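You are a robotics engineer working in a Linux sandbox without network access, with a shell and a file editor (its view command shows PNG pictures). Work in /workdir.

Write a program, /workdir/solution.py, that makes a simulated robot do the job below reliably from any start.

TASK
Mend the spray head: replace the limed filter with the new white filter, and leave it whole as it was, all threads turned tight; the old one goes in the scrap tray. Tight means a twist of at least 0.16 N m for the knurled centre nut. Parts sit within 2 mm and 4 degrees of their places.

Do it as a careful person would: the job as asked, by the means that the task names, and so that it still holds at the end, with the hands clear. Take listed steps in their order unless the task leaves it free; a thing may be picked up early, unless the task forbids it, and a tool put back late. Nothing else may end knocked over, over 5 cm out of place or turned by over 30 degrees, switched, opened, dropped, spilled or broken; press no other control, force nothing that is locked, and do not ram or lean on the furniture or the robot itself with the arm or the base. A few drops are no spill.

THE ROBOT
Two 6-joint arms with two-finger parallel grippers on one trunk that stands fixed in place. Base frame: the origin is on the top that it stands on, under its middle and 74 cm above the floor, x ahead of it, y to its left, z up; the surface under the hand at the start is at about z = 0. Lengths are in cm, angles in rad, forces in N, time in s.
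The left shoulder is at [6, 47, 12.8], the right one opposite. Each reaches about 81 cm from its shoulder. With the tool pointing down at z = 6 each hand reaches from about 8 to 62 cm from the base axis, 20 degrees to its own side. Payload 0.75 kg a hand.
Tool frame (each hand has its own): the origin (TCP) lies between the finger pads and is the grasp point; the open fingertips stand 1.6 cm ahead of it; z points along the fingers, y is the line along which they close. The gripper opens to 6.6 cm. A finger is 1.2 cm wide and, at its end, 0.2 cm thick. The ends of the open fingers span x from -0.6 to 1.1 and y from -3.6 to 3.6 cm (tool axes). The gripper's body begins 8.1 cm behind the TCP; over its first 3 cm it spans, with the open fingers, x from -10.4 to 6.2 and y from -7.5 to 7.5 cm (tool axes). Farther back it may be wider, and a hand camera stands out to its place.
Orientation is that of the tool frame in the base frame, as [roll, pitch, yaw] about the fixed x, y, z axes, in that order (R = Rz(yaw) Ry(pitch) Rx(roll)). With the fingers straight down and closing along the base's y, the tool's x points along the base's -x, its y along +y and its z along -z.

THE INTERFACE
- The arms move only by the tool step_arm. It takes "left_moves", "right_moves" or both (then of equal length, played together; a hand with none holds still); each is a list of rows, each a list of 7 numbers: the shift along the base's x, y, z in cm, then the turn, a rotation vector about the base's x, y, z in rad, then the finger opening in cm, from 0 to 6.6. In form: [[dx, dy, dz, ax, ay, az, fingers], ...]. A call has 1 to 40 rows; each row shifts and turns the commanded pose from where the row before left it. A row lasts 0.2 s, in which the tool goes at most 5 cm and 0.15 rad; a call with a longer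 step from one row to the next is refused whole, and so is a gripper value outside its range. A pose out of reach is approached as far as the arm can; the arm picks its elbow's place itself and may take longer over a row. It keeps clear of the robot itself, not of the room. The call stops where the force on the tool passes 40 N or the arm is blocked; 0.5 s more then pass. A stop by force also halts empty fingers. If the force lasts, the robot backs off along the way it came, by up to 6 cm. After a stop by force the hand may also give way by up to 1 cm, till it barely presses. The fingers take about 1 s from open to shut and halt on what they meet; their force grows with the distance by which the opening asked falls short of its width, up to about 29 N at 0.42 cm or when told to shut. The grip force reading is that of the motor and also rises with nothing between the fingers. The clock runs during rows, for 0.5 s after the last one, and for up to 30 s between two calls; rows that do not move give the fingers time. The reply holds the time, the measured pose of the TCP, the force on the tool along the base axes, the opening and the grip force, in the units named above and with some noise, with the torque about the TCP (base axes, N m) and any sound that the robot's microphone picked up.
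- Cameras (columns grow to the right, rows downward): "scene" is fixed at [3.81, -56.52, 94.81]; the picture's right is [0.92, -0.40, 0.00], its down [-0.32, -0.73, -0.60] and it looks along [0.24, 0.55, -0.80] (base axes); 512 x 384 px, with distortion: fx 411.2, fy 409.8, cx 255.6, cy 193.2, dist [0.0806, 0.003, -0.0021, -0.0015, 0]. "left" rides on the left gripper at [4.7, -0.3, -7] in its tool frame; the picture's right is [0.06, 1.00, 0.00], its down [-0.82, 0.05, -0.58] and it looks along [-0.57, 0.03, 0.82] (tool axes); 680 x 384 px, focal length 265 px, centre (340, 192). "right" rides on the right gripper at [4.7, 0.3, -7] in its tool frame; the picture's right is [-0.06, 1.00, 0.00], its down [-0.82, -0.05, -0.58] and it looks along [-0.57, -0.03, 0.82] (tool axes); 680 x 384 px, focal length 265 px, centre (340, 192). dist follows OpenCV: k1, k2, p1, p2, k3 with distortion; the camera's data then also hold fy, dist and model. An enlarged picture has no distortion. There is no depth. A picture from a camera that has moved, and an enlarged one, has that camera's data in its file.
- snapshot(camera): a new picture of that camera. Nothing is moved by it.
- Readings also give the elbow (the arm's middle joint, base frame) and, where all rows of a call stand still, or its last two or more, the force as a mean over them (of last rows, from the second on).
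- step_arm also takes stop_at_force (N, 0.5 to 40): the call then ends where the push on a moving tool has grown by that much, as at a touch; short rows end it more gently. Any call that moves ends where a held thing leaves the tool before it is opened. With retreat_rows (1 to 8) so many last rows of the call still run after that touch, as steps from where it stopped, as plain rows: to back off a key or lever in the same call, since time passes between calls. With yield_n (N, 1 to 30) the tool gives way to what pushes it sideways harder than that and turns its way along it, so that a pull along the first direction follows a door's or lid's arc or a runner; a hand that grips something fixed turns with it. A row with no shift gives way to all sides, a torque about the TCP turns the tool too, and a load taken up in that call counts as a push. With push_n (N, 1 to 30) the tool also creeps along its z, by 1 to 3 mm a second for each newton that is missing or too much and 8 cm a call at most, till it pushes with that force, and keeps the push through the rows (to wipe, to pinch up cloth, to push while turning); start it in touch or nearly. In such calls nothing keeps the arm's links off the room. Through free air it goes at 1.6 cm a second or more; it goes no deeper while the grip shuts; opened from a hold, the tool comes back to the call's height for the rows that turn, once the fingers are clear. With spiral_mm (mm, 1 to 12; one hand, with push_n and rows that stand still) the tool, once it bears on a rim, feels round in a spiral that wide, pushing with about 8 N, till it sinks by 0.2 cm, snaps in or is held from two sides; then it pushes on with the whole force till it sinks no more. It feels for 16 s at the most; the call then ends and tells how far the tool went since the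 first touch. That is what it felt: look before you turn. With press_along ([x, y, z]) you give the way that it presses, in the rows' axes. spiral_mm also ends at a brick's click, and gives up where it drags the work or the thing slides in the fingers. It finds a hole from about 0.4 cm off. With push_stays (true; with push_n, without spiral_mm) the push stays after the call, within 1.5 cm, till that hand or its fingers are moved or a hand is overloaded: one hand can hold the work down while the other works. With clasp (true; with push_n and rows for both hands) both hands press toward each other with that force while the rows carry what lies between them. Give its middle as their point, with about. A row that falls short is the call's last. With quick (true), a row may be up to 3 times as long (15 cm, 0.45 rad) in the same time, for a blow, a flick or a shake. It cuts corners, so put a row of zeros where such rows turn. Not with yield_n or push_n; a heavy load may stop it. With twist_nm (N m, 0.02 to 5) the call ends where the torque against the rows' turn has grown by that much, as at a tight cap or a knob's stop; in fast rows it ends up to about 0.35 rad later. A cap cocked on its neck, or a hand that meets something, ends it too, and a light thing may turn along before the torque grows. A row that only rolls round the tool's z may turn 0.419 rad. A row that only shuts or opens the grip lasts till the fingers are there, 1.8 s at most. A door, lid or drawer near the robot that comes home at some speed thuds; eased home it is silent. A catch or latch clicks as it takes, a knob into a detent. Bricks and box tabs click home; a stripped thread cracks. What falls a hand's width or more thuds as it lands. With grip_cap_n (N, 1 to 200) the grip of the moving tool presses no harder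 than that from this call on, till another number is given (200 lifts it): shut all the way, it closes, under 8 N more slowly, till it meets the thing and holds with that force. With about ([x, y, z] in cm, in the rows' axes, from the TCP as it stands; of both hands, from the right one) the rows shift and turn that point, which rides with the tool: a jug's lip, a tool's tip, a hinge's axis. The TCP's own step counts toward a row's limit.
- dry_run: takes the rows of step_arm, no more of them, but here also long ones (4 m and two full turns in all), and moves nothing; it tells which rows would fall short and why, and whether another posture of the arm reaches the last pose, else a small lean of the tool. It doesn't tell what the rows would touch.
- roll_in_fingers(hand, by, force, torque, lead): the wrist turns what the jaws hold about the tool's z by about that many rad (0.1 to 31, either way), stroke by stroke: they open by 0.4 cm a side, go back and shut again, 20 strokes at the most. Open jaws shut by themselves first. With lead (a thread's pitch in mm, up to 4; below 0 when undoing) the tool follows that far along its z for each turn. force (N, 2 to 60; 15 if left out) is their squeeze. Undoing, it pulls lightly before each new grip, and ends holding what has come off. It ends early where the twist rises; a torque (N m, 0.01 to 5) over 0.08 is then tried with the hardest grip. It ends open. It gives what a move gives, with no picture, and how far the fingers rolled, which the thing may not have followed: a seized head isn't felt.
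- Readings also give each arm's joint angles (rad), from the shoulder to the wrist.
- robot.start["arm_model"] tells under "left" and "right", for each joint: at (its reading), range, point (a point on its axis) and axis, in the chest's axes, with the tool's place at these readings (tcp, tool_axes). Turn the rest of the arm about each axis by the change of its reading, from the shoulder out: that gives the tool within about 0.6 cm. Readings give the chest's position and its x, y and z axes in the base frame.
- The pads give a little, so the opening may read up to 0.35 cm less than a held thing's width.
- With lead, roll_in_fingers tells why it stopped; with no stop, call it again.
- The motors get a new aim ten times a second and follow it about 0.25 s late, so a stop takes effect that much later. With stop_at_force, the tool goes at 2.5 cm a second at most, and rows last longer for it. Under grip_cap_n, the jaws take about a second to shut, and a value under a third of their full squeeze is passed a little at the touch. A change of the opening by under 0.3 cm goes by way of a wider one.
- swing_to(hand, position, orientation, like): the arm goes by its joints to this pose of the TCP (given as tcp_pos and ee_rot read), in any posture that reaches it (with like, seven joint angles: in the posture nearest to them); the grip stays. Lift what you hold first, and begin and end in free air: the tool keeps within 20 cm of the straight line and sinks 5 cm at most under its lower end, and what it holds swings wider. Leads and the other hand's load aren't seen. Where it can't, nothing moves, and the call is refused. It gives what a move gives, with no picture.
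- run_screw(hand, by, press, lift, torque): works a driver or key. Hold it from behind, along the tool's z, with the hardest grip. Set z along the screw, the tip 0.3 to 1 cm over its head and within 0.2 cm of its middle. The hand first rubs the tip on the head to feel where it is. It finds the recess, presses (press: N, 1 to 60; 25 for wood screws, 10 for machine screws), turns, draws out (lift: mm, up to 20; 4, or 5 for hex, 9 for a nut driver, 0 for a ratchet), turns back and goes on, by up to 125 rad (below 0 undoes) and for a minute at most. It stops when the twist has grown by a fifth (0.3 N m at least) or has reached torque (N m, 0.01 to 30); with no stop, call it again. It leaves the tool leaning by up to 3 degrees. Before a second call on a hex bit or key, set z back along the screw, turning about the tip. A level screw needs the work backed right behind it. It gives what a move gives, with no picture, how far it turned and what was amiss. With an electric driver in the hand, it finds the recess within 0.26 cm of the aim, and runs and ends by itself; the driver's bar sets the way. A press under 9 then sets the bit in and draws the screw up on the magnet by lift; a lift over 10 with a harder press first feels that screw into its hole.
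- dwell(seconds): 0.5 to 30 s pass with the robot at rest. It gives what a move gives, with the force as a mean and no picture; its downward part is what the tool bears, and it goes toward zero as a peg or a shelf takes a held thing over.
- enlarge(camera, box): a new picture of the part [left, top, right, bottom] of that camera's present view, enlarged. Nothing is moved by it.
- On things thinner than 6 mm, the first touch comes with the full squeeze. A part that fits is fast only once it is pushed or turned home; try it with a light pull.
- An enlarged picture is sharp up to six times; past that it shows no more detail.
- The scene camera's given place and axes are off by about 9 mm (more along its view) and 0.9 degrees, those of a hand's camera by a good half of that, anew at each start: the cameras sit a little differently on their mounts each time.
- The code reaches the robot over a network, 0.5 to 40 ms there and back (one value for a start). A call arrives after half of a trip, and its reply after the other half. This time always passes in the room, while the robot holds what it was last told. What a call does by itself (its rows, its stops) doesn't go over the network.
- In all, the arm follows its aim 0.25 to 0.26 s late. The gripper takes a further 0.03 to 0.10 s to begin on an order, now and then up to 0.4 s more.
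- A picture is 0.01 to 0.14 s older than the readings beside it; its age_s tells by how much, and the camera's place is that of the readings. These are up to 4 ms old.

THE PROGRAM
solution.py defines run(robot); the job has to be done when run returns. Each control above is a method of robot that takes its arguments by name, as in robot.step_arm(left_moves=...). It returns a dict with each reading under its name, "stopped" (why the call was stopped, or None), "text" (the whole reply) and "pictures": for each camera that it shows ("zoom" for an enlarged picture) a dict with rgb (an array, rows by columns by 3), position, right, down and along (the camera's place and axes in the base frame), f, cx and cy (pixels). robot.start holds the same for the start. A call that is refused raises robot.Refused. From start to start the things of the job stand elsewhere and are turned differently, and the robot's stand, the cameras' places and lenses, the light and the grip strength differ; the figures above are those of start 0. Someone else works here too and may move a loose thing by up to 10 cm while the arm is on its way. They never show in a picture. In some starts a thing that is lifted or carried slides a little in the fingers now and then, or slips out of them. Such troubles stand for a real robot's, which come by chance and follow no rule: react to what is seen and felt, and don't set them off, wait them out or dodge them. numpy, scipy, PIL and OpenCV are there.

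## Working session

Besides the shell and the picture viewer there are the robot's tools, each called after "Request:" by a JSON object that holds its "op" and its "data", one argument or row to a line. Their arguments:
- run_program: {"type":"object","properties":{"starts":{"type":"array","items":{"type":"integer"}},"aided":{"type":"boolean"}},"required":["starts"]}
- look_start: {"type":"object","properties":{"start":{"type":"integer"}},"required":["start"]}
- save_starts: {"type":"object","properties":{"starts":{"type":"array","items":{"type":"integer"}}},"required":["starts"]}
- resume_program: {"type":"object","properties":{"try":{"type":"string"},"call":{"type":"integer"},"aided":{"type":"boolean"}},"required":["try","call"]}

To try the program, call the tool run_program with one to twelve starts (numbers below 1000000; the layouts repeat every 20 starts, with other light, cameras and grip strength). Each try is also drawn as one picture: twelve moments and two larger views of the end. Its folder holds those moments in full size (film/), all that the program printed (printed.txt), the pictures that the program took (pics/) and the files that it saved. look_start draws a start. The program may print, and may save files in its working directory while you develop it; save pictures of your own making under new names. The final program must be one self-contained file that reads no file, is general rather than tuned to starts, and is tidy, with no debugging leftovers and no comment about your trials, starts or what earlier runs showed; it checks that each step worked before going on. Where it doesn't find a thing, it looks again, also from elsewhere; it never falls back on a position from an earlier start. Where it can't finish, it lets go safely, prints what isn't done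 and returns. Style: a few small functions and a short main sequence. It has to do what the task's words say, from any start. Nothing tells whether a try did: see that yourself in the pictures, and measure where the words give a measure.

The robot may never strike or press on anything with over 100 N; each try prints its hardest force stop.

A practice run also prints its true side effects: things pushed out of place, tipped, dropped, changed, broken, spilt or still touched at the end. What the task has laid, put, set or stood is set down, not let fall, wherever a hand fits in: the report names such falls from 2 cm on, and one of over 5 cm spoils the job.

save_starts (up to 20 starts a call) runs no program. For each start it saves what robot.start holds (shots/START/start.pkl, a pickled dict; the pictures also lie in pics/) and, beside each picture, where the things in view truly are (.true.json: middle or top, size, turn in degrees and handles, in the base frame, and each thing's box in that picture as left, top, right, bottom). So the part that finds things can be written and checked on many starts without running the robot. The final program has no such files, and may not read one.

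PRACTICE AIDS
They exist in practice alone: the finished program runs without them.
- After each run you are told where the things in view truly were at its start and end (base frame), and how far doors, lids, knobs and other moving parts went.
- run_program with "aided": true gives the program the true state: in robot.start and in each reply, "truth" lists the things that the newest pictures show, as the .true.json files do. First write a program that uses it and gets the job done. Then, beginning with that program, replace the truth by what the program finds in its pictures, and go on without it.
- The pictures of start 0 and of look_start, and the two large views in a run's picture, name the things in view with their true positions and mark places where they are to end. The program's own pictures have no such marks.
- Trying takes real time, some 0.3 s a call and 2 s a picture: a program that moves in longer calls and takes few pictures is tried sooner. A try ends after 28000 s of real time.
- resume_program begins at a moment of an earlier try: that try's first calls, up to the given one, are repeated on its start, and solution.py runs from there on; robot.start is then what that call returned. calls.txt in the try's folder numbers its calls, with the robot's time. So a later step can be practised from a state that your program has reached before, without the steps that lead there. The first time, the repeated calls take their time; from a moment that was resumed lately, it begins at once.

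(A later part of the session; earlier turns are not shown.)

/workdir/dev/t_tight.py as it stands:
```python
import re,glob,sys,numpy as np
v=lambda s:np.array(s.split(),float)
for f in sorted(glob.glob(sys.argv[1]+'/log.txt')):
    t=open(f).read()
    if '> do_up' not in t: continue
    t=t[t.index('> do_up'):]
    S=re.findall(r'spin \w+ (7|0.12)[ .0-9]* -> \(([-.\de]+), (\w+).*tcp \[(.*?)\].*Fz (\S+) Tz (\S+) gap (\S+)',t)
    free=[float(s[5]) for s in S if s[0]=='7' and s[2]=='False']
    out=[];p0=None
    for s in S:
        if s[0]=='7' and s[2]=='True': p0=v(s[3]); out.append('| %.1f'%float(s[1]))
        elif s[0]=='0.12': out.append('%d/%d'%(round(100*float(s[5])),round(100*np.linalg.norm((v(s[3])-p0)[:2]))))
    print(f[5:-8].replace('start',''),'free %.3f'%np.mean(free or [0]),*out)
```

```bash
cd /workdir && cat src/c_arm.py src/d_bench.py
```

```text
# ---------------------------------------------------------------- arms

class Chain:
    """The kinematics of an arm's six joints."""

    JOINTS = [0, 1, 3, 4, 5, 6]

    def __init__(self, start, hand):
        model, chest = start['arm_model'][hand], np.array(start['chest position'])
        self.zero, points, axes = (np.array(model[key])[self.JOINTS] for key in ('at', 'point', 'axis'))
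        self.points, self.axes = points + chest, axes / np.linalg.norm(axes, axis=1, keepdims=True)
        self.tcp = model['tcp'] + chest
        self.tool = Rotation.from_matrix(np.transpose(model['tool_axes'])).as_matrix()
        self.roll_sense = np.sign(self.axes[5] @ self.tool[:, 2])

    def pose(self, angles):
        """The TCP, the tool's axes and the Jacobian."""
        rotation, shift, points, axes = np.eye(3), np.zeros(3), [], []
        for point, axis, step in zip(self.points, self.axes, turn(self.axes * (angles - self.zero)[:, None])):
            points.append(rotation @ point + shift)
            axes.append(rotation @ axis)
            rotation, shift = rotation @ step, shift + rotation @ (point - step @ point)
        tcp = rotation @ self.tcp + shift
        return tcp, rotation @ self.tool, np.hstack([np.cross(axes, tcp - points), axes]).T

    def solve(self, place, axes, angles):
        """The joint angles for a pose, in the posture of the given ones."""
        for _ in range(80):
            tcp, tool, jacobian = self.pose(angles)
            change = np.linalg.solve(jacobian, np.r_[place - tcp, turn_between(tool, axes)])
            angles = angles + change / max(1, np.abs(change[:5]).max() / 0.2)
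            if np.abs(change).max() < 1e-6:
                return np.r_[angles[:5], (angles[5] + np.pi) % (2 * np.pi) - np.pi]
        raise Stuck('a place is out of reach')


class Arm:
    """An arm with its camera. tcp and axes are its readings, corrected by the calibration."""

    # How far each joint sags and how far friction holds it back; the shoulder's share of both grows with the reach.
    SAG, FRICTION, PER_CM = np.array([[0, -1, -7, 0, 0, 0], [3, 0, 7.5, 1, 3.5, 2.5], [0, 0.42, 0, 0, 0, 0]]) * 1e-3
    ROLL_LIMIT = 2.85

    def __init__(self, robot, hand):
        self.robot, self.hand, self.chain = robot, hand, Chain(robot.start, hand)
        self.shoulder = self.chain.points[1]
        self.offsets, self.rise, self.sag, self.calibrated = np.zeros(6), 0.0, self.SAG, False
        self.opening, self.held = WIDE_OPEN, None
        self.read(robot.start)
        self.picture = robot.start['pictures'][hand]
        self.lens = (self.picture['position'] - self.tcp) @ self.axes
        self.lens_axes = self.axes.T @ axes_of(self.picture)
        self.reset_aim()

    def read(self, reply):
        place, turned, self.posture, self.gap, force, torque = (reply[f'{self.hand}_{name}'] for name in (
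            'tcp_pos', 'ee_rot', 'joint angles', 'finger_gap', 'contact_force', 'wrist_torque'))
        self.measured = np.array(place), Rotation.from_euler('xyz', turned).as_matrix()
        self.angles = self.chain.solve(*self.measured, np.array(self.posture)[Chain.JOINTS])
        self.roll, self.lift, self.twist = self.angles[5] * self.chain.roll_sense, force[2], torque[2]
        self.tcp, self.axes = self.true_pose(self.angles)

    def reset_aim(self):
        """Rows start from the commanded pose, which stops change: set it to a known one. Only in free air."""
        self.aim = self.measured
        place, turned = self.aim[0].tolist(), Rotation.from_matrix(self.aim[1]).as_euler('xyz').tolist()
        with suppress(self.robot.Refused):
            self.read(self.robot.swing_to(hand=self.hand, position=place, orientation=turned, like=list(self.posture)))

    def true_pose(self, angles):
        tcp, axes, _ = self.chain.pose(angles + self.offsets)
        return tcp + UP * self.rise, axes

    def look(self, centre, radius):
        view = View(self.picture, self.tcp + self.axes @ self.lens, self.axes @ self.lens_axes)
        return view.enlarged(self.robot, self.hand, centre, radius)

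    def look_in_hand(self, centre, radius):
        """A view that is given in the tool's frame."""
        return View(self.picture, self.lens, self.lens_axes).enlarged(self.robot, self.hand, centre, radius)

    def find_lens(self):
        """Tell from the open fingers where the camera sits on its mount."""
        shift = find_fingers(self.look_in_hand(UP * FINGER_TIP, 4.5), self.gap)
        if shift is not None:
            self.lens = self.lens - shift
        return shift is not None

    def calibrate(self, sightings):
        """Fit the joints' offsets and the camera's tilt to sightings of marks on one thing, and return its place.

        A sighting is the joint angles, the mark in the tool's frame, and the mark from the thing's place on the table.
        """
        def misses(values):
            self.offsets, self.rise = values[:6], values[6]
            found = []
            for angles, seen, mark in sightings:
                tcp, axes = self.true_pose(angles)
                ray = seen - self.lens
                off = seen + np.cross(values[7:10], seen - tip) - (mark + [*values[10:], 0] - tcp) @ axes
                found.append((off - 0.8 * ray * (off @ ray) / (ray @ ray)) * 12 / np.linalg.norm(ray))
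            return np.concatenate(found)

        def costs(values):
            off = misses(values)
            return np.r_[off / 0.03, values / spread, (self.true_pose(self.angles)[0] - self.measured[0]) / 0.4]

        tip = UP * FINGER_TIP
        spread = np.array([0.04, 0.03, 0.03, 0.06, 0.06, 0.06, 0.4, 0.007, 0.007, 0.007, 100, 100])
        values = least_squares(costs, np.zeros(12), x_scale=spread).x
        if np.abs(misses(values)).max() > 0.15:
            self.offsets, self.rise = np.zeros(6), 0.0
            raise Stuck('the pictures of the calibration disagree')
        swing = turn(values[7:10])
        self.lens, self.lens_axes = tip + swing @ (self.lens - tip), swing @ self.lens_axes
        self.tcp, self.axes = self.true_pose(self.angles)
        self.calibrated = True
        return np.array([*values[10:], 0])

    def send(self, rows, **options):
        """Play rows of shift and turn. Returns whether they were stopped short."""
        for first in range(0, len(rows), 40):
            chunk = np.array(rows[first:first + 40], float)
            moves = [[*row, self.opening] for row in chunk.tolist()]
            reply = self.robot.step_arm(**{f'{self.hand}_moves': moves}, **options)
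            self.read(reply)
            for row in chunk:
                self.aim = self.aim[0] + row[:3], turn(row[3:]) @ self.aim[1]
            if reply['stopped']:
                self.aim = self.measured
            if self.held and (self.gap < 2 * self.held.radius - 0.7 or 'left the tool' in str(reply['stopped'])):
                part, self.held = self.held, None
                part.foot = at(self.tcp, 0)
                raise Stuck(f'the {part.name} is not in the fingers')
            if reply['stopped']:
                return True
        return False

    def nearest(self, place):
        """The place, or the nearest one at its height that the hand reaches pointing down."""
        reach = np.sqrt(59.2 ** 2 - (place[2] + 20 - self.shoulder[2]) ** 2)
        return at(self.shoulder + (place - self.shoulder) * min(1, reach / apart(place, self.shoulder)), place[2])

    def heading(self, place):
        return np.arctan2(*(place - self.shoulder)[1::-1])

    def turns_to(self, place, yaw):
        """Whether the wrist's roll reaches this yaw at that place."""
        return abs((yaw - self.heading(place) + np.pi) % (2 * np.pi) - np.pi) < self.ROLL_LIMIT - 0.2

    def move(self, place, axes, speed=3.0):
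        """Go straight toward a pose. Each joint is aimed past its goal by its sag and its friction."""
        before, aimed = self.angles, self.chain.solve(*self.aim, self.angles)
        goal = self.chain.solve(self.nearest(place) - UP * self.rise, axes, before + self.offsets) - self.offsets
        need = goal - before
        way = np.sign(need) * (np.abs(need) > 0.0015)
        weight = self.PER_CM * apart(place, self.shoulder)
        sag, friction = self.sag - weight, self.FRICTION + weight
        lead = way * sag + 0.8 * friction
        lead = np.where(np.abs(need) < 0.05, np.maximum(lead, way * (aimed - before)), lead)
        command = np.where(way, goal + way * lead, aimed)
        self.aim_at(command, speed)
        free = (way * (self.angles - before) > 0.004) & (np.abs(goal - self.angles) < 0.03) & (abs(self.lift) < 6)
        lesson = 0.4 * free * (command - self.angles - way * friction - sag)
        self.sag = np.clip(self.sag + lesson, self.SAG - 0.015, self.SAG + 0.015)

    def aim_at(self, command, speed):
        """Bring the commanded pose to that of these joint angles."""
        def turns(count):
            axes = [self.chain.pose(angles)[1] for angles in np.linspace(aimed, command, count + 1)]
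            return [turn_between(a, b) for a, b in zip(axes, axes[1:])]

        aimed, shift = self.chain.solve(*self.aim, self.angles), self.chain.pose(command)[0] - self.aim[0]
        count = int(max(np.linalg.norm(shift) / speed, np.linalg.norm(turns(4), axis=1).sum() / 0.135)) + 1
        if self.send([np.r_[shift / count, step] for step in turns(count)]):
            raise Stuck(f'the {self.hand} arm was stopped on its way')

    def ease(self):
        """Aim the joints where they are, so that no push is left in them."""
        self.aim_at(self.angles + self.sag - self.PER_CM * apart(self.tcp, self.shoulder), 1)

    def settle(self, place, axes, within=0.08, speed=2.5):
        """Move until the hand is over the place, and about at its height."""
        goal = self.nearest(place)
        for _ in range(6):
            askew = np.linalg.norm(turn_between(self.axes, axes))
            if max(apart(self.tcp, goal), abs(self.tcp[2] - goal[2]) / 2, 7 * askew) < within:
                return
            self.move(place, axes, speed)
            if self.lift > 14:
                raise Stuck(f'the {self.hand} hand met something')

    def lower(self, place, axes):
        """Creep down to a place. Returns whether something held the hand up before it got there."""
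        free = self.lift
        for _ in range(int((self.tcp[2] - place[2]) / 0.4) + 4):
            if self.tcp[2] < place[2] + 0.08:
                return False
            self.move(at(place, max(place[2], self.tcp[2] - 0.55)), axes, 0.4)
            if self.lift > max(free, 1.5) + 4.5:
                break
        return self.tcp[2] > place[2] + 0.08

    def feel_in(self):
        """Feel round with a light push until the held part sinks into its place."""
        self.send([np.zeros(6)] * 2, push_n=8, spiral_mm=3)

    def comes_off(self):
        """Pull lightly. Returns whether the held part follows."""
        height = self.tcp[2]
        self.move(self.tcp + UP * 0.7, self.axes, 0.3)
        return self.tcp[2] > height + 0.4

    def rise_to(self, z):
        """Go straight up; slowly at first, where a part may still be on the stud."""
        place, axes = self.tcp, self.axes
        if place[2] < z - 1:
            self.move(place + UP * min(2, z - place[2]), axes, 0.7)
            self.move(at(place, z), axes, 2.5)
            self.reset_aim()

    def travel(self, place, yaw):
        """Go to a place by way of the carrying height, in a bow round the post."""
        if apart(self.tcp, place) > 1.5 or abs(yaw - yaw_of(self.axes)) > 0.2:
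            self.rise_to(CARRY)
            for point, heading in ((self.tcp, yaw_of(self.axes)), (place, yaw)):
                if np.hypot(*point[:2]) < 16:
                    self.move(at(point * 17 / np.hypot(*point[:2]), max(CARRY, point[2])), down(heading))
        self.move(at(place, max(CARRY, place[2])), down(yaw))

    def park(self):
        self.travel(at(self.shoulder + [22, 0, 0], SURVEY + 2), 0)

    def spin(self, angle, rate=0.41, **options):
        """Roll the wrist within its range; above 0 is clockwise from above. Returns how far, and if stopped."""
        before = self.roll
        angle = np.clip(angle, -self.ROLL_LIMIT - before, self.ROLL_LIMIT - before)
        count = int(abs(angle) / rate) + 1
        stopped = self.send([np.r_[0, 0, 0, self.aim[1][:, 2] * angle / count]] * count, **options)
        return self.roll - before, stopped

    def open(self, opening=WIDE_OPEN):
        if self.held and abs(self.lift) > 4:
            self.ease()
        self.held, self.opening = None, min(opening, WIDE_OPEN)
        self.send([np.zeros(6)])

    def grip(self, part):
        self.ease()
        self.opening = 0.0
        self.send([np.zeros(6)])
        if not -0.45 < self.gap - 2 * part.radius < 0.25:
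            self.open(part.opening(1))
            raise Stuck(f'the fingers did not close on the {part.name}')
        self.held = part


# ---------------------------------------------------------------- the bench

class Part:
    """A ring-shaped part. seat is the height of its foot in the head, grip that of the TCP over its foot."""

    def __init__(self, name, colour, radius, bore, height, seat=0.0, grip=0.0):
        self.name, self.colour, self.radius, self.bore = name, colour, radius, bore
        self.height, self.seat, self.grip = height, seat, grip
        self.flank = TAN if colour is TAN else GREY
        self.outline = np.vstack([circle(radius)] + [circle(bore, count=24)] * (bore > 0))
        self.least_share = 0.55
        self.face = circle((radius + bore) / 2, count=12)[:, :3]
        self.foot, self.bias = None, np.zeros(3)
        self.lying, self.yaw, self.tried_yaws = False, 0.0, []

    @property
    def top(self):
        return self.foot + UP * self.height

    def opening(self, spare):
        return min(2 * self.radius + spare, WIDE_OPEN)


class Nut(Part):
    """slack is the angle by which it is unscrewed; twist is the most that it was done up with since."""

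    slack = twist = 0.0

    @property
    def level(self):
        """The height of its foot on the thread."""
        return self.seat + RISE_PER_RAD * np.clip(self.slack, 2, THREAD)


def gripper_points(opening):
    """Points on the underside of the gripper, in the tool's frame."""
    fingers = [(np.clip(x, -2.5, 2.5), side * (opening / 2 + y), FINGER_TIP - h)
               for h in (0, 0.6, 1.2, 1.8, 2.4, 3, 4, 5, 6, 7.5) for side in (-1, 1)
               for x in (-0.3 - 0.22 * h, FINGER_X, 0.85 + 0.25 * h) for y in (0, 0.25 + 0.39 * h)]
    rail = grid((0, 0, -8.1), (2.3, 7.5, 0), (2.3, 1.5, 1))
    housing = grid((-6.4, 0, -9.0), (4, 2.5, 0), (2, 1.25, 1))
    camera = grid((4.7, 0, -7.0), (1.5, 1.3, 0), (1.5, 1.3, 1))
    return np.vstack([fingers, rail, housing, camera])


class Bench:
    """Where things are, and where the hands and the parts have room."""

    # The vice's base, tabs, jaws, spindle and handle: x and y range from the head's axis, and height.
    VICE = [(-3.5, 3.5, -5, 5, 1.5), (-1.1, 1.1, -7.3, 7.3, 0.8), (-3, 3, -2.6, 2.6, 4.6),
            (3, 5.9, -0.5, 0.5, 3.9), (5.2, 5.75, -3.1, 3.1, 3.6)]
    SCREWS = np.array([(0, -6.19, 0.8), (0, 6.19, 0.8)])

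    def __init__(self, robot):
        self.robot = robot
        self.arms = [Arm(robot, 'left'), Arm(robot, 'right')]
        self.nut = Nut('nut', GREY, 1.31, 0.425, 1.4, 11.8, 1.95)
        self.rose = Part('rose', DARK_GREY, 2.68, 0.55, 1.4, 10.4, 2.3)
        self.shell = Part('shell', GREY, 2.65, 2.36, 3.0, 7.8, 2.7)
        self.old = Part('limed filter', TAN, 1.63, 0.535, 2.5, 7.8, 2.75)
        self.new = Part('new filter', CYAN, 1.63, 0.535, 2.5, 7.8, 2.75)
        self.new.bias = self.old.bias
        self.parts = [self.nut, self.rose, self.shell, self.old, self.new]
        self.crown = Part('spray head', GREY, 1.31, 0.425, 1.4, 11.8)
        self.crown.outline = np.vstack([self.nut.outline, circle(self.rose.radius, -1.4)])
        self.crown.least_share = 0.4
        self.head = self.tray = self.leaflet = self.overview = None
        self.blocked_spots = []
        picture = robot.start['pictures']['scene']
        self.scene = View(picture, np.array(picture['position']), axes_of(picture))

    @property
    def main(self):
        """The arm that works on the head."""
        return self.arms[0]

    def look(self, centre, radius):
        return self.scene.enlarged(self.robot, 'scene', centre, radius)

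    def clear_for(self, arm):
        """Park the other arm."""
        for other in self.arms:
            if other is not arm and abs(other.tcp[1] - other.shoulder[1]) > 5:
                other.park()

    def arm_for(self, place):
        nearer = min(self.arms, key=lambda arm: apart(arm.shoulder, place))
        return self.main if apart(self.main.shoulder, place) < 56 else nearer

    def others(self, part):
        return [other for other in self.parts if other is not part and other.foot is not None]

    def in_reach(self, place):
        """Whether a hand gets to a place without going behind the post, near the wall or across the leaflet."""
        way = np.linspace(self.head, place, 12) + UP * 14
        return (13 < apart(self.arm_for(place).shoulder, place) < 58 and -2 < place[0] < self.head[0] + 22
                and self.before_leaflet(way).min() > 0)

    def hover(self, place, z=CARRY, yaw=0):
        """Bring a hand over a place, or as near as the post allows, and return its arm."""
        arm = self.arm_for(place)
        self.clear_for(arm)
        arm.opening = WIDE_OPEN
        arm.travel(at(place * max(1, 11 / np.hypot(*place[:2])), z), yaw)
        return arm

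    def views(self, around):
        """One view after the other: from the scene camera, then from the hands over all the bench."""
        for centre, radius in ((MIDDLE, 40), (at(around, 0), 16)):
            self.clear_for(None)
            yield self.look(centre, radius)
        stations = [np.array([x, y, 0]) for y in (-38, -22, -6, 6, 22, 38) for x in (12, 22, 32)]
        for station in sorted(stations, key=lambda place: apart(place, around)):
            for yaw in (0, self.arm_for(station).heading(station)):
                yield self.hover(station, SURVEY, yaw).look(station, 100)

    def unexplained(self, view, part, points):
        """Which points are seen neither against another round thing nor against the leaflet with its drawings."""
        rounds = [other.top for other in self.others(part)]
        free = np.all([apart(view.pixels(points), view.pixels(middle)) > 1.3 * view.scale(middle)
                       for middle in (*rounds, self.head + UP * 8, *(self.head + self.SCREWS))], 0)
        for share in np.linspace(0, 0.7, 15):
            free &= self.before_leaflet(points + share * (view.position - points)) > 0
        return free

    def before_leaflet(self, points):
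        if self.leaflet is None:
            return np.full(points.shape[:-1], np.inf)
        x, y, z = np.moveaxis((points - self.leaflet[0]) @ self.leaflet[1], -1, 0)
        return np.max([z / LEAFLET_SLOPE - x - 0.7, np.abs(y) - LEAFLET_HALF - 2, z - 27.5], 0)

    def on_head(self, part):
        return apart(part.foot, self.head) < 1 and part.foot[2] > 5

    def room(self, points, but=None):
        """For each point, the room between it and all things but one."""
        def over(aside, top):
            return np.maximum(aside, z - top)

        x, y, z = np.moveaxis(points - self.head, -1, 0)
        gaps = [over(np.max([x0 - x, x - x1, y0 - y, y - y1], 0), top) for x0, x1, y0, y1, top in self.VICE]
        rounds = [(self.head, 2.8, 8.3), (self.head, 1.3, STUD_TOP), ((0, 0), 5.2, 11), ((0, 0), 3.2, 100)]
        rounds += [(part.foot, part.radius, part.top[2]) for part in self.others(but)]
        rounds += [(spot, 3, 3) for spot in self.blocked_spots]
        gaps += [over(apart(points, centre) - radius, top) for centre, radius, top in rounds]
        if self.tray is not None:
            gaps.append(over(np.abs(apart(points, self.tray) - 6.3) - 1.5, 3.3))
        return np.min([*gaps, self.before_leaflet(points)], 0)

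    def best_yaw(self, arm, part, place, opening):
        """The yaw that leaves most room to the gripper holding a part at this place, and that room."""
        yaws = np.array([yaw for yaw in np.arange(-31, 32) * 0.1 if arm.turns_to(place, yaw)])
        points = gripper_points(opening) - [FINGER_X, 0, 0]
        room = self.room(place + np.array([points @ down(yaw).T for yaw in yaws]), part).min(1)
        for yaw in part.tried_yaws:
            room -= 2 * (np.abs(yaws - yaw) < 0.45)
        as_set_down = (np.abs(yaws - part.yaw) < 0.05) & (room > 0.8)
        best = np.argmax(np.minimum(room, 2.5) - 0.08 * np.abs(yaws) + as_set_down)
        return yaws[best], room[best]

    def plan_grip(self, arm, part):
        """The yaw, the opening and the TCP's height over the part's foot for taking it."""
        plans = []
        for spare, grip in ((1.6, part.grip), (0.8, part.grip), (0.8, part.height + 0.9)):
            opening = part.opening(spare)
            yaw, room = self.best_yaw(arm, part, part.foot + UP * grip, opening)
            if self.on_head(part) or room > 0.6:
                return 0.0 if self.on_head(part) else yaw, opening, grip
            plans.append((room, yaw, opening, grip))
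        return max(plans)[1:]

    def way_out(self, part):
        """The sideways shift that frees a part from what overhangs it."""
        shifts = np.vstack([np.zeros(3), circle(1.5, count=12)[:, :3]])
        room = self.room(part.foot + shifts[:, None] + circle(part.radius, 0.5)[:, :3], part).min(1)
        return shifts[0] if room[0] > 0.5 or self.on_head(part) else shifts[room.argmax()]

    def spots(self, arms, reach):
        spots = BENCH[::3, ::3].reshape(-1, 3)
        for arm in arms:
            spots = spots[(apart(spots, arm.shoulder) > 25) & (apart(spots, arm.shoulder) < reach)]
        return spots[(spots[:, 0] > 8) & (apart(spots, self.tray) > 8)]

    def tilted_room(self, part, place, yaw, tilt):
        return self.room(place + (gripper_points(part.opening(1.4)) - PINCH) @ down(yaw, tilt).T, part).min()

    def turning_place(self, arm, part):
        """A place and a yaw with room to tilt the gripper both ways; aslant to the arm, to keep its wrist bent."""
        def merit(pose):
            room = min(self.tilted_room(part, pose[0] + UP, pose[1], tilt) for tilt in (TILT_BACK, TILT_AHEAD))
            return min(room, 3.5) - 0.05 * apart(pose[0], self.head)

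        swings = (-1.5, -0.8, 0.8, 1.5)
        return max(((spot, arm.heading(spot) + swing) for spot in self.spots([arm], 45) for swing in swings), key=merit)

    def free_spot(self, part, arms):
        """A place near the head where these arms can set the part down and take it up again."""
        spots = self.spots(arms, 53)
        ring = circle(part.radius, 0.5, 12)[:, :3]
        points = gripper_points(part.opening(1.6)) - [0, 0, part.grip]
        room = np.max([self.room(spots[:, None] + points @ down(yaw).T, part).min(1) - 0.2 * abs(yaw)
                       for yaw in np.arange(-3, 4) * 0.8], 0)
        room = np.minimum(room, self.room(spots[:, None] + ring, part).min(1) - 1)
        score = np.minimum(room, 3.5) - 0.06 * apart(spots, self.head)
        score += 0.5 * coloured(self.overview.colours(spots[:, None] + 1.5 * ring * [1, 1, 0]), WOOD).mean(1)
        if len(arms) == 1:
            score -= 1.5 * np.all([apart(spots, arm.shoulder) < 59 for arm in self.arms], 0)
        if room[score.argmax()] < 0.3:
            raise Stuck(f'there is no room to set the {part.name} down')
        return spots[score.argmax()]
```

```bash
cd /workdir && cat src/e_job.py
```

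```text
# ---------------------------------------------------------------- finding things

def sight(arm, part, reach, depth=0.8, allowed=None):
    """Look at a part with the hand's camera and note where it is. Returns how far it leans."""
    view = arm.look(part.top, part.radius + reach + 0.6)
    found = find_near(view, part, part.top, (reach, reach, depth), 0.04, allowed)
    if found is None:
        raise Stuck(f'the {part.name} is not where it was')
    part.foot = found[0] - UP * part.height
    return np.hypot(*found[1][:2, 2])


def calibrate(bench, arm, part, z):
    """Look at a part, whose top is at height z, from several poses, and calibrate the arm by that."""
    screw = Part('screw', GREY, 0.48, 0, 0.8)
    marks = list(bench.SCREWS) * (part is bench.crown)
    yaw = 0 if marks else bench.plan_grip(arm, part)[0]
    sightings = []
    for height, swing in ((24, 0), (20, 1.0), (20, -1.0), (17.5 if marks else 12, 0)):
        if swing and not (arm.turns_to(part.foot, yaw + swing) and bench.room(
                at(part.foot, height) + gripper_points(WIDE_OPEN) @ down(yaw + swing).T, part).min() > 1):
            swing = 0
        arm.move(at(part.foot, height), down(yaw + swing))
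        view = arm.look(part.top, 4.5)
        found = find_near(view, part, part.top, (2, 2, 1.2), 0.06)
        if found is None:
            raise Stuck(f'the {part.name} is not where it was')
        part.foot = found[0] - UP * part.height
        sightings.append((arm.angles, (found[0] - arm.tcp) @ arm.axes, UP * z))
        for mark in marks * (not swing):
            found = find_face(view, screw, at(part.foot, 0) + mark, (2, 2, 0))
            if found is not None:
                sightings.append((arm.angles, (found[0] - arm.tcp) @ arm.axes, mark))
    part.foot = at(arm.calibrate(sightings), z - part.height)


def find_colour(bench, name, colour, z, area, around):
    for view in bench.views(around):
        for place in find_patches(view, colour, z, area):
            return place
    raise Stuck(f'the {name} is nowhere to be seen')


def find_head(bench):
    """Find the spray head and the leaflet behind it, and calibrate the nearer arm and the scene camera on the head."""
    def in_scene():
        return find_face(bench.look(crown.top, 11), crown, crown.top, (7, 7, 0))

    crown = bench.crown
    crown.foot = at(find_colour(bench, 'vice', BLUE, 2.5, (20, 250), MIDDLE), crown.seat)
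    found = in_scene()
    crown.foot = at(found[0] if found else crown.foot, crown.seat)
    bench.arms.sort(key=lambda arm: apart(arm.shoulder, crown.foot) - 6 * (arm.hand == 'left'))
    arm = bench.hover(crown.foot - [3, 0, 0], SURVEY)
    sight(arm, crown, 6.5, 1.2)
    bench.head = at(crown.foot, 0)
    calibrate(bench, arm, crown, crown.seat + crown.height)
    bench.head = at(crown.foot, 0)
    arm.move(bench.head + [4, 0, SURVEY], down(0, -0.2))
    found = found or in_scene()
    if found:
        bench.scene.position += at(bench.head - found[0], 0)
    bench.leaflet = find_leaflet(arm.look(bench.head, 100)) or find_leaflet(bench.overview)
    for part in bench.parts[:4]:
        part.foot = at(bench.head, part.seat)


def examine(bench, arm, part, place, reach):
    """Look for a part near a place on the table, standing or lying. Returns whether it is there."""
    view = arm.look(place + UP, part.radius + reach + 1)
    found = find_near(view, part, at(place, part.height), (reach, reach, 0.8), 0.04, bench.unexplained)
    if found is not None:
        part.foot, part.lying = found[0] - UP * part.height, False
    else:
        found = find_lying(view, part, at(place, part.radius), reach)
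        if found is not None:
            part.foot, part.lying = at(found[0], 0), True
            part.yaw = found[1] + np.pi * round((part.yaw - found[1]) / np.pi)
    return found is not None


def find_standing(bench, view, part):
    """Where on the table a view shows the part standing, or None."""
    found = find_face(view, part, at(MIDDLE, part.height), (28, 50, 0), allowed=bench.unexplained)
    return at(found[0], 0) if found is not None and bench.in_reach(found[0]) else None


def likely_places(bench, view, part):
    """Places on the table where a view shows what may be the part."""
    place = find_standing(bench, view, part)
    if place is not None:
        yield place
    z = 1.8 * part.radius
    for place in filter(bench.in_reach, find_patches(view, part.flank, z, (0.6, 3 * part.radius * part.height))):
        if bench.unexplained(view, part, place + UP * z) and bench.room(place + UP, part) > 0.5:
            yield place


def locate(bench, part):
    """Find a part anew: on the stud if it was last known near it, or else anywhere on the table."""
    around = bench.head if part.foot is None else part.foot
    if apart(around, bench.head) < 6:
        top = at(bench.head, part.seat + part.height + 1.2)
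        found = find_face(bench.hover(bench.head).look(top, 5), part, top, (0.9, 0.9, 1.7), lean=0.1)
        if found is not None and found[0][2] > top[2] - 1.7:
            part.foot, part.lying = found[0] - UP * part.height, False
            return
    tried = []
    for view in chain([bench.hover(around).look(at(around, 0), 100)], bench.views(around)):
        for place in likely_places(bench, view, part):
            if sum(apart(place, other) < 2 for other in tried) < 2:
                tried.append(place)
                if examine(bench, bench.hover(place), part, place, 4):
                    return
    raise Stuck(f'the {part.name} is nowhere to be seen')


def find_tray(bench):
    bench.tray = find_colour(bench, 'scrap tray', *TRAY, bench.head if bench.tray is None else bench.tray)


def survey(bench):
    for arm in bench.arms:
        arm.park()
        if not arm.find_lens():
            arm.move(arm.tcp - [5, 0, 0], down(0.5))
            if not arm.find_lens():
                raise Stuck(f'the {arm.hand} camera does not show its fingers')
    bench.overview = bench.look(MIDDLE, 40)
    find_head(bench)
    bench.tray = next(iter(find_patches(bench.overview, *TRAY)), None)
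    if bench.tray is None:
        find_tray(bench)
    bench.new.foot = find_standing(bench, bench.overview, bench.new)
    if bench.new.foot is None:
        locate(bench, bench.new)


# ---------------------------------------------------------------- moving parts

def upright(arm, yaw):
    """Look at the held part. Returns tool axes that hold it upright and the TCP's place from its foot, or None."""
    part = arm.held
    guess = np.array([FINGER_X, 0, part.grip - part.height + 0.2])
    found = find_near(arm.look_in_hand(guess, part.radius + 1.3), part, guess, (0.9, 0.25, 1.2), 0.1)
    if found is None:
        return None
    lean = np.arcsin(found[1][0, 2])
    lean = np.clip(lean, -0.3, 0.3) * (abs(lean) > 0.055)
    axes = down(yaw, -lean)
    return axes, UP * part.height - axes @ found[0] + part.bias


def learn_bias(arm, foot):
    """A part's place is known when it is first held on the head: note how far off it is seen, for putting it back."""
    pose = not arm.held.bias.any() and upright(arm, yaw_of(arm.axes))
    if pose:
        arm.held.bias[:] = np.clip(arm.tcp - pose[1] - foot, -0.4, 0.4)


def pick(bench, arm, part):
    """Take a part from the head or the table and lift it clear."""
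    bench.clear_for(arm)
    arm.opening = WIDE_OPEN
    arm.travel(part.foot, bench.plan_grip(arm, part)[0])
    if not bench.on_head(part):
        sight(arm, part, 4, 0.4, bench.unexplained)
        if not arm.calibrated:
            calibrate(bench, arm, part, part.height)
    yaw, opening, grip = bench.plan_grip(arm, part)
    axes = down(yaw)
    if not bench.on_head(part):
        arm.travel(part.foot, yaw)
        arm.opening = opening
        arm.move(at(part.foot, 11) - FINGER_X * axes[:, 0], axes, 2.5)
        sight(arm, part, 1.5)
    arm.opening = opening
    inset = axes[:, 0] * (0.05 if part is bench.nut else FINGER_X)
    arm.settle(part.top + UP * 3 - inset, axes, 0.25)
    sight(arm, part, 1)
    if bench.on_head(part) and part.foot[2] < part.seat + 0.3:
        part.foot[2] = part.seat
    part.tried_yaws.append(yaw)
    arm.settle(part.top + UP * 2 - inset, axes, 0.12)
    if not arm.lower(part.foot + UP * grip - inset, axes):
        arm.settle(part.foot + UP * grip - inset, axes, 0.09)
    elif arm.tcp[2] > part.foot[2] + grip + 0.4:
        raise Stuck(f'the fingers met something on their way to the {part.name}')
    arm.grip(part)
    part.tried_yaws.clear()
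    if bench.on_head(part):
        learn_bias(arm, at(bench.head, part.seat))
    shift = bench.way_out(part)
    if shift.any():
        arm.move(arm.tcp + shift + UP * 0.25, axes, 0.4)
    arm.rise_to(CARRY)


def set_down(bench, arm, place):
    """Stand the held part at a place and let go."""
    part = arm.held
    opening = part.opening(1)
    yaw = bench.best_yaw(arm, part, place + UP * part.grip, opening)[0]
    arm.travel(place, yaw)
    axes, offset = upright(arm, yaw) or (down(yaw), UP * (part.grip + 0.5))
    arm.move(place + offset + UP * 7, axes, 2.5)
    arm.settle(place + offset + UP * 1.6, axes, 0.4)
    arm.lower(place + offset - UP * 1.5, axes)
    if arm.tcp[2] > place[2] + offset[2] + 1.2:
        bench.blocked_spots.append(place)
        raise Stuck(f'something is in the way of the {part.name}')
    part.foot, part.yaw = at(arm.tcp - offset, place[2]), yaw
    arm.open(opening)
    arm.rise_to(CARRY)


def quarter_turn(bench, part):
    """Take a part from the table, tilt it so that the end which points along its yaw rises, and put it down again."""
    def merit(pose):
        return min(bench.tilted_room(part, middle, *pose), 1) + 0.5 * pose[1] + 0.5 * (pose[0] == part.yaw)

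    arm, middle = bench.hover(part.foot), at(part.foot, part.radius if part.lying else 0.95)
    yaws = [yaw for yaw in (part.yaw, part.yaw + np.pi) if arm.turns_to(middle, yaw)]
    part.yaw, tilt = max(((yaw, share * TILT_BACK) for yaw in yaws for share in (0, 0.5, 1)), key=merit)
    if bench.tilted_room(part, middle, part.yaw, tilt) < -0.5:
        raise Stuck(f'there is no room for the hand at the {part.name}')
    axes = down(part.yaw, tilt)
    arm.travel(middle, part.yaw)
    arm.opening = part.opening(1.4)
    arm.move(middle + UP * 10 - axes @ PINCH, axes)
    arm.settle(part.top + UP * 3.5 - axes @ PINCH, axes, 0.2)
    if examine(bench, arm, part, part.foot, 1.5) and abs(np.sin(part.yaw - yaw_of(axes))) > 0.2:
        raise Stuck(f'the {part.name} does not lie as it did')
    arm.settle(part.top + UP * 3 - axes @ PINCH, axes, 0.15)
    goal = at(part.foot, middle[2]) - axes @ PINCH
    if arm.lower(goal, axes) and arm.tcp[2] > goal[2] + 0.8:
        raise Stuck(f'the fingers met something on their way to the {part.name}')
    arm.grip(part)
    place, part.yaw = bench.turning_place(arm, part)
    arm.rise_to(CARRY)
    arm.travel(place, part.yaw)
    axes = down(part.yaw, TILT_AHEAD)
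    arm.move(place + UP * 10 - axes @ PINCH, axes)
    arm.settle(place + UP * (part.radius + 2) - axes @ PINCH, axes, 0.3)
    arm.lower(place - axes @ PINCH, axes)
    part.foot = place
    arm.open(part.opening(1))
    arm.rise_to(12)
    arm.move(at(place, CARRY), down(part.yaw))


def slide_on(bench, arm, depth):
    """Bring the held part down over the stud until its foot is at this height. Returns how much deeper it went."""
    yaw = yaw_of(arm.axes)
    for _ in range(3):
        pose = upright(arm, yaw)
        if pose is None:
            raise Stuck(f'the {arm.held.name} sits badly in the fingers')
        axes, offset = pose
        arm.settle(at(bench.head, STUD_TOP + 1.5) + offset, axes, 0.15)
        arm.settle(at(bench.head, STUD_TOP + 0.6) + offset, axes, 0.07)
        for way_in in (partial(arm.lower, at(bench.head, depth - 0.6) + offset, axes), arm.feel_in):
            way_in()
            foot = arm.tcp - (upright(arm, yaw) or pose)[1]
            if foot[2] < depth + 0.15 and apart(foot, bench.head) < 0.7:
                return depth - foot[2]
        arm.rise_to(CARRY)
    raise Stuck(f'the {arm.held.name} does not go on')


def fetch(bench, part, goal):
    """Get a part into a hand that reaches the goal, by way of a place between the arms if need be. Returns that arm."""
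    first, last = bench.arm_for(part.foot), bench.arm_for(goal)
    if first is not last and (bench.on_head(part) or apart(last.shoulder, part.foot) > 56):
        pick(bench, first, part)
        set_down(bench, first, bench.free_spot(part, bench.arms))
    pick(bench, last, part)
    return last


def set_aside(bench, part):
    if bench.on_head(part):
        pick(bench, bench.main, part)
        set_down(bench, bench.main, bench.free_spot(part, [bench.main]))


def sight_tray(bench, arm):
    found = find_patches(arm.look(bench.tray, 100), *PART_OF_TRAY)
    if not found:
        raise Stuck('the scrap tray is not where it was')
    bench.tray = found[0]


def scrap(bench, part):
    """Stand a part in the scrap tray unless it is there already, and see that it is."""
    if apart(part.foot, bench.tray) > 3:
        arm = fetch(bench, part, bench.tray)
        for _ in range(3):
            arm.travel(bench.tray, 0)
            sight_tray(bench, arm)
            if apart(arm.tcp, bench.tray) < 2:
                break
        set_down(bench, arm, at(bench.tray, TRAY_FLOOR))
    arm = bench.hover(bench.tray)
    sight(arm, part, 3)
    sight_tray(bench, arm)
    if apart(part.foot, bench.tray) > 3:
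        raise Stuck(f'the {part.name} is not in the scrap tray')


def fit(bench, part):
    arm = fetch(bench, part, bench.head)
    arm.travel(bench.head, 0)
    slide_on(bench, arm, part.seat)
    part.foot = at(bench.head, part.seat)
    arm.open(part.opening(1.2))
    arm.move(at(bench.head, STUD_TOP + 3), down(0), 1.5)
    lean = sight(arm, part, 0.6)
    if apart(part.foot, bench.head) > 0.3 or part.foot[2] > part.seat + 0.3 or lean > 0.06:
        raise Stuck(f'the {part.name} does not sit right')
    part.foot = at(bench.head, part.seat)


# ---------------------------------------------------------------- the nut

def approach_nut(bench):
    arm, nut = bench.hover(bench.head), bench.nut
    nut.foot = at(bench.head, nut.level)
    arm.opening = 4.2
    arm.settle(nut.top + UP * 2, down(0), 0.15)
    arm.lower(nut.foot + UP * (nut.grip + 0.15), down(0))
    return arm


def regrip(arm, nut, way):
    """Let go of the nut, wind the wrist back for a stroke this way, and grip again."""
    if arm.held:
        arm.open(3.8)
    arm.spin(-way * 7)
    arm.settle(nut.foot + UP * nut.grip, down(yaw_of(arm.axes)), 0.1)
    arm.grip(nut)


def stroke(arm, nut, angle, **options):
    """Turn the held nut and keep count. Returns whether the twist stopped it."""
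    turned, stopped = arm.spin(angle, **options)
    nut.slack -= turned
    nut.foot[2] = nut.level
    return stopped


def undo(bench, nut):
    if not bench.on_head(nut):
        return
    arm, nut.twist = approach_nut(bench), 0.0
    for _ in range(12):
        regrip(arm, nut, -1)
        stroke(arm, nut, -7)
        learn_bias(arm, nut.foot)
        if nut.slack > THREAD + 1 and arm.comes_off():
            arm.rise_to(CARRY)
            set_down(bench, arm, bench.free_spot(nut, [arm]))
            return
    raise Stuck('the nut does not come off')


def start_nut(bench, nut):
    """Set the nut on the stud and give it a first stroke."""
    arm = fetch(bench, nut, bench.head)
    arm.travel(bench.head, 0)
    arm.spin(-7)
    nut.slack = THREAD
    if slide_on(bench, arm, nut.level) > 0.4:
        # Both faces of the nut look alike, but it only takes the thread one way up.
        arm.rise_to(CARRY)
        place, yaw = bench.turning_place(arm, nut)
        set_down(bench, arm, place)
        nut.yaw = yaw
        quarter_turn(bench, nut)
        raise Stuck('the nut slid past the start of the thread, so it is being turned over')
    nut.foot = at(bench.head, nut.level)
    stroke(arm, nut, 7, twist_nm=0.13)
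    arm.open(4.2)
    arm.rise_to(CARRY)


def tighten(arm, nut):
    """Turn on in small steps till the twist is ample, or the fingers slip and walk off the nut."""
    start = arm.tcp
    for _ in range(12):
        before = arm.twist
        stroke(arm, nut, 0.12, rate=0.06)
        if apart(arm.tcp, start) > 0.17:
            return
        nut.twist = max(nut.twist, (before + arm.twist) / 2)
        if nut.twist > AMPLE or arm.roll > arm.ROLL_LIMIT - 0.1:
            return


def do_up(bench, nut):
    if not bench.on_head(nut):
        start_nut(bench, nut)
    arm = approach_nut(bench)
    for _ in range(12):
        if nut.twist < TIGHT:
            regrip(arm, nut, 1)
            if nut.twist > SNUG or stroke(arm, nut, 7, twist_nm=0.13):
                tighten(arm, nut)
    arm.open(4.2)
    arm.rise_to(CARRY)
    if nut.slack > 8:
        undo(bench, nut)
        raise Stuck('the nut binds too early')
    sight(arm, nut, 1)
    if nut.twist < TIGHT or nut.foot[2] > nut.seat + 0.5:
        raise Stuck('the nut is not home and tight')


# ---------------------------------------------------------------- the job

def let_go(bench):
    """Leave both hands empty and raised."""
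    for arm in bench.arms:
        if arm.held is bench.nut and apart(arm.tcp, bench.head) < 1 and not arm.comes_off():
            arm.open(4.2)
        elif not arm.held:
            arm.open(arm.opening + 0.5)
        arm.rise_to(CARRY)
        arm.reset_aim()
        if arm.held:
            set_down(bench, arm, bench.free_spot(arm.held, [arm]))


def recover(bench, part):
    """Find a part, and stand it up if it lies on its side."""
    for _ in range(3):
        locate(bench, part)
        if not part.lying:
            return
        quarter_turn(bench, part)
    raise Stuck(f'the {part.name} does not stay standing')


def withdraw(bench):
    let_go(bench)
    for arm in bench.arms:
        arm.park()


def persist(bench, step, *parts):
    """Do a step; after a mishap, look for its part and begin it again. Returns whether it got done."""
    for attempt in range(8):
        try:
            if attempt:
                let_go(bench)
                for part in parts:
                    recover(bench, part)
                if step is scrap:
                    find_tray(bench)
            step(bench, *parts)
            return True
        except (Stuck, ValueError, bench.robot.Refused) as trouble:
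            print(f'Trouble: {trouble}.')
    return False


def run(robot):
    bench = Bench(robot)
    steps = [('find the things', survey),
             ('undo the nut', undo, bench.nut),
             ('take the rose off', set_aside, bench.rose),
             ('take the shell off', set_aside, bench.shell),
             ('put the limed filter in the scrap tray', scrap, bench.old),
             ('fit the new filter', fit, bench.new),
             ('fit the shell', fit, bench.shell),
             ('fit the rose', fit, bench.rose),
             ('do the nut up tight', do_up, bench.nut),
             ('see that the limed filter is still in the tray', scrap, bench.old)]
    while steps and persist(bench, *steps[0][1:]):
        del steps[0]
    left = [step[0] for step in steps] + ['take the hands away'] * (not persist(bench, withdraw))
    print(f'Not done: {"; ".join(left)}.' if left else 'The spray head is mended.')
```

```bash
cd /workdir && python3 dev/t_tight.py 'runs/041_*' | cut -c1-200; cat dev/hooks.py; ls runs/041_start233
```

```text
041_232 free 0.028 | 3.8 19/2 24/2 30/3 36/4
041_233 free 0.027 | 3.8 23/4 27/5 31/10
041_234 free 0.025 | 3.7 21/1 24/1 27/1 29/3 29/5 36/7
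041_235 free 0.032 | 3.6 20/2 20/4 25/5 30/8 29/10
041_236 free 0.018 | 3.7 20/0 22/1 23/3 28/4 28/5 30/6
041_237 free 0.037 | 3.9 21/1 19/2 23/2 28/3 32/3
041_238 free 0.018 | 3.8 20/0 21/0 26/0 25/0 35/2
041_239 free 0.055 | 4.3 27/1 30/4 32/8
041_240 free 0.037 | 4.0 31/1 35/6
041_241 free 0.017 | 3.8 25/1 26/3 27/5 30/3 34/7
041_242 free 0.030 | 3.9 28/1 30/1
041_243 free 0.032 | 3.7 25/1 27/1 32/2


# ================= DEV HOOKS
import sys as _sys, time as _time, pickle as _pickle, functools as _ft, traceback as _tb
from PIL import Image as _Image
np.set_printoptions(precision=2, suppress=True, linewidth=200, legacy='1.25')
_S = dict(t=0.0, n=0, calls=0, truth={}, depth=0, view=None)
_LOG = open('log.txt', 'w', buffering=1)
def _log(*a, show=False):
    s = f"{_S['t']:6.1f} #{_S['calls']:<4d}" + '  ' * _S['depth'] + ' '.join(str(x) for x in a)
    _LOG.write(s + '\n')
    if show: _print(s)
_print = print
def print(*a): _log('PRINT', *a, show=True)
_NAMES = {'nut': 'knurled centre nut', 'spray head': 'knurled centre nut', 'rose': 'spray rose', 'shell': 'chrome shell', 'limed filter': 'limed filter', 'new filter': 'white filter'}
class _Robot:
    def __init__(s, r): s.r = r; s.start = r.start; s.Refused = r.Refused
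    def __getattr__(s, name):
        def call(**kw):
            reply = getattr(s.r, name)(**kw); _S['calls'] += 1
            _S['t'] = reply.get('time_s', _S['t'])
            if reply.get('truth') and name in ('enlarge', 'snapshot'):
                _S['truth'] = {t['name']: t for t in reply['truth'] if 'centre' in t}
                for k, t in _S['truth'].items():
                    o = _S.setdefault('seen', {}).get(k); _S['seen'][k] = t
                    if o and (np.linalg.norm(np.subtract(o['centre'], t['centre'])) > 0.5 or abs(o.get('tilt', 0) - t.get('tilt', 0)) > 3): _log('TRUTH', k, o['centre'], '->', t['centre'], 'tilt', t.get('tilt'), 'yaw', t.get('yaw'))
            if reply.get('stopped'): _log('STOPPED', reply['stopped'], show='torque grew' not in reply['stopped'] and 'it sank and' not in reply['stopped'])
            for l in str(reply.get('text', '')).splitlines():
                if 'sound' in l.lower() or 'heard' in l.lower(): _log('SOUND', l[:200], show=True)
            return reply
        return call
def _tr(part):
    t = _S['truth'].get(_NAMES.get(part.name))
    return t and (np.array(t['centre']) + UP * part.height / 2, t.get('tilt'), t.get('yaw'))
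def _save(view, tag, outline=None):
    _S['n'] += 1; name = f"v{_S['n']:03d}_{tag.replace(' ', '_')}"
    im = view.rgb.copy()
    if outline is not None:
        for u, v in view.pixels(outline[:, :3]):
            if abs(u) < 5000 and abs(v) < 5000: cv2.circle(im, (int(u * 16), int(v * 16)), 18, (255, 0, 0), -1, cv2.LINE_AA, 4)
    _Image.fromarray(im).save(name + '.jpg', quality=88)
    return name
_fit_outline = fit_outline
def fit_outline(*a, **k):
    r = _fit_outline(*a, **k)
    if not _S.get('share') or r[2] > _S['share']: _S['share'] = r[2]; _S['fit'] = r
    return r
_find_face = find_face
def find_face(view, part, guess, reach, lean=0.02, allowed=None, any_colour=False):
    _S['share'] = _S['fit'] = None; t = _time.process_time()
    r = _find_face(view, part, guess, reach, lean, allowed, any_colour); f = _S['fit']
    name = _save(view, part.name, f and placed(part.outline, f[0], f[1]))
    _pickle.dump(dict(rgb=cv2.imencode('.png', view.rgb)[1], position=view.position, axes=view.axes, f=view.f, middle=view.middle, part=part.name, guess=guess, reach=reach, lean=lean, found=r, truth=_S['truth']), open(name + '.pkl', 'wb'))
    tr = _tr(part)
    _log('face' + ' ANY' * any_colour, name, 'None' if r is None else r[0], 'share', _S['share'] and round(_S['share'], 2), 'lean', r and np.degrees(r[1][:2, 2]).round(1), 'off guess', r and r[0] - guess, 'err', tr and r and r[0] - tr[0], 'tilt', tr and tr[1], 'cpu', round(_time.process_time() - t, 1))
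    return r
_find_lying = find_lying
def find_lying(view, part, guess, reach):
    _S['share'] = _S['fit'] = None; r = _find_lying(view, part, guess, reach); tr = _S['truth'].get(_NAMES.get(part.name))
    _log('lying', _save(view, 'lying'), r, 'share', _S['share'], tr and (tr['centre'], tr['tilt'], tr['yaw'])); return r
_find_patch = find_patches
def find_patches(view, colour, z, area):
    r = _find_patch(view, colour, z, area); t = _S['truth'].get('scrap tray')
    _log('patch', _save(view, 'patch'), r, t and colour is RED and t['centre']); return r
def _wrap(owner, name, show=False, after=None):
    f = getattr(owner, name) if owner else globals()[name]
    @_ft.wraps(f)
    def g(*a, **k):
        args = [getattr(x, 'name', getattr(x, 'hand', x)) for x in a if not isinstance(x, Bench) and not callable(x) and not (isinstance(x, np.ndarray) and x.ndim > 1) and not isinstance(x, (list, View))]
        if not after: _log('>', name, *args, show=show)
        _S['depth'] += 1
        try: r = f(*a, **k)
        except Stuck as e: _log('!', name, e); raise
        finally: _S['depth'] -= 1
        if after: _log(name, *args, after(r, *a, **k), show=show)
        return r
    setattr(owner, name, g) if owner else globals().__setitem__(name, g)
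def _state(r, s, *a, **k): return f'-> {r} tcp {s.tcp} tilt {np.degrees(s.axes[:2, 2]).round(1)} Fz {s.lift} Tz {s.twist} gap {s.gap} q6 {s.angles[5]:.2f}'
_wrap(Arm, 'move', after=lambda r, s, place, axes, *a, **k: f'{"creep" if k.get("creep") else ""} err {s.tcp - s.nearest(place)} rot {np.degrees(turn_between(axes, s.axes)).round(1)} Fz {s.lift} gap {s.gap}')
for _n in ('spin', 'grip', 'open', 'lower', 'feel_in', 'comes_off'): _wrap(Arm, _n, after=_state)
_wrap(Arm, 'calibrate', False, lambda r, s, S: f'{r} n {len(S)} offsets {np.degrees(s.offsets)} rise {s.rise:.2f} lens {s.lens}')
_wrap(Arm, 'find_lens', after=lambda r, s: f'{r} {s.lens} share {_S["share"]:.2f}')
for _n in ('plan_grip', 'best_yaw', 'free_spot', 'way_out', 'turning_place'): _wrap(Bench, _n, after=lambda r, *a: r)
_wrap(None, 'find_leaflet', after=lambda r, *a: r and (r[0], r[1][:, 0]))
_wrap(None, 'upright', after=lambda r, *a: r and f'{a[0].held.name} tilt {np.degrees(r[0][:2, 2]).round(1)} foot in tool {-r[1] @ r[0]} bias {a[0].held.bias} foot {a[0].tcp - r[1]} Fz {a[0].lift}')
for _n in ('pick', 'set_down', 'slide_on', 'calibrate', 'tighten', 'quarter_turn'): _wrap(None, _n)
for _n in ('survey', 'undo', 'set_aside', 'scrap', 'fit', 'do_up', 'locate', 'find_tray', 'let_go'): _wrap(None, _n)
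_send = Arm.send; _J = []
def _send2(s, rows, **k):
    before = s.angles
    try: return _send(s, rows, **k)
    finally: _J.append((s.hand, before, s.chain.solve(*s.aim, s.angles), s.angles, s.lift, s.held and s.held.name, len(rows), s.tcp, s.sag.copy()))
Arm.send = _send2
_run = run
def run(robot):
    try: _run(_Robot(robot))
    except Exception: _log(_tb.format_exc()[-300:] if not isinstance(_sys.exc_info()[1], Stuck) else 'FAILED ' + str(_sys.exc_info()[1]), show=True)
    _pickle.dump(_J, open('J.pk', 'wb'))
    _log('END cpu', round(_time.process_time()), show=True)
J.pk
calls.txt
film
film.png
log.txt
pics
printed.txt
solution.py
v001_patch.jpg
v002_spray_head.jpg
v002_spray_head.pkl
v003_spray_head.jpg
v003_spray_head.pkl
v004_spray_head.jpg
v004_spray_head.pkl
v005_screw.jpg
v005_screw.pkl
v006_screw.jpg
v006_screw.pkl
v007_spray_head.jpg
v007_spray_head.pkl
v008_spray_head.jpg
v008_spray_head.pkl
v009_spray_head.jpg
v009_spray_head.pkl
v010_screw.jpg
v010_screw.pkl
v011_screw.jpg
v011_screw.pkl
v012_patch.jpg
v013_new_filter.jpg
v013_new_filter.pkl
v014_nut.jpg
v014_nut.pkl
v015_nut.jpg
v015_nut.pkl
v016_rose.jpg
v016_rose.pkl
v017_rose.jpg
v017_rose.pkl
v018_rose.jpg
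v018_rose.pkl
v019_shell.jpg
v019_shell.pkl
v020_shell.jpg
v020_shell.pkl
v021_shell.jpg
v021_shell.pkl
v022_limed_filter.jpg
v022_limed_filter.pkl
v023_limed_filter.jpg
v023_limed_filter.pkl
v024_limed_filter.jpg
v024_limed_filter.pkl
v025_limed_filter.jpg
v025_limed_filter.pkl
v026_limed_filter.jpg
v026_limed_filter.pkl
v027_limed_filter.jpg
v027_limed_filter.pkl
v028_limed_filter.jpg
v028_limed_filter.pkl
v029_limed_filter.jpg
v029_limed_filter.pkl
v030_limed_filter.jpg
v030_limed_filter.pkl
v031_limed_filter.jpg
v031_limed_filter.pkl
v032_patch.jpg
v033_limed_filter.jpg
v033_limed_filter.pkl
v034_limed_filter.jpg
v034_limed_filter.pkl
v035_patch.jpg
v036_new_filter.jpg
v036_new_filter.pkl
v037_new_filter.jpg
v037_new_filter.pkl
v038_new_filter.jpg
v038_new_filter.pkl
v039_new_filter.jpg
v039_new_filter.pkl
v040_new_filter.jpg
v040_new_filter.pkl
v041_new_filter.jpg
v041_new_filter.pkl
v042_new_filter.jpg
v042_new_filter.pkl
v043_new_filter.jpg
v043_new_filter.pkl
v044_new_filter.jpg
v044_new_filter.pkl
v045_new_filter.jpg
v045_new_filter.pkl
v046_shell.jpg
v046_shell.pkl
v047_shell.jpg
v047_shell.pkl
v048_shell.jpg
v048_shell.pkl
v049_shell.jpg
v049_shell.pkl
v050_shell.jpg
v050_shell.pkl
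v051_shell.jpg
v051_shell.pkl
v052_rose.jpg
v052_rose.pkl
v053_rose.jpg
v053_rose.pkl
v054_rose.jpg
v054_rose.pkl
v055_rose.jpg
v055_rose.pkl
v056_rose.jpg
v056_rose.pkl
v057_rose.jpg
v057_rose.pkl
v058_nut.jpg
v058_nut.pkl
v059_nut.jpg
v059_nut.pkl
v060_nut.jpg
v060_nut.pkl
v061_nut.jpg
v061_nut.pkl
v062_nut.jpg
v062_nut.pkl
v063_nut.jpg
v063_nut.pkl
v064_nut.jpg
v064_nut.pkl
v065_limed_filter.jpg
v065_limed_filter.pkl
v066_patch.jpg
```

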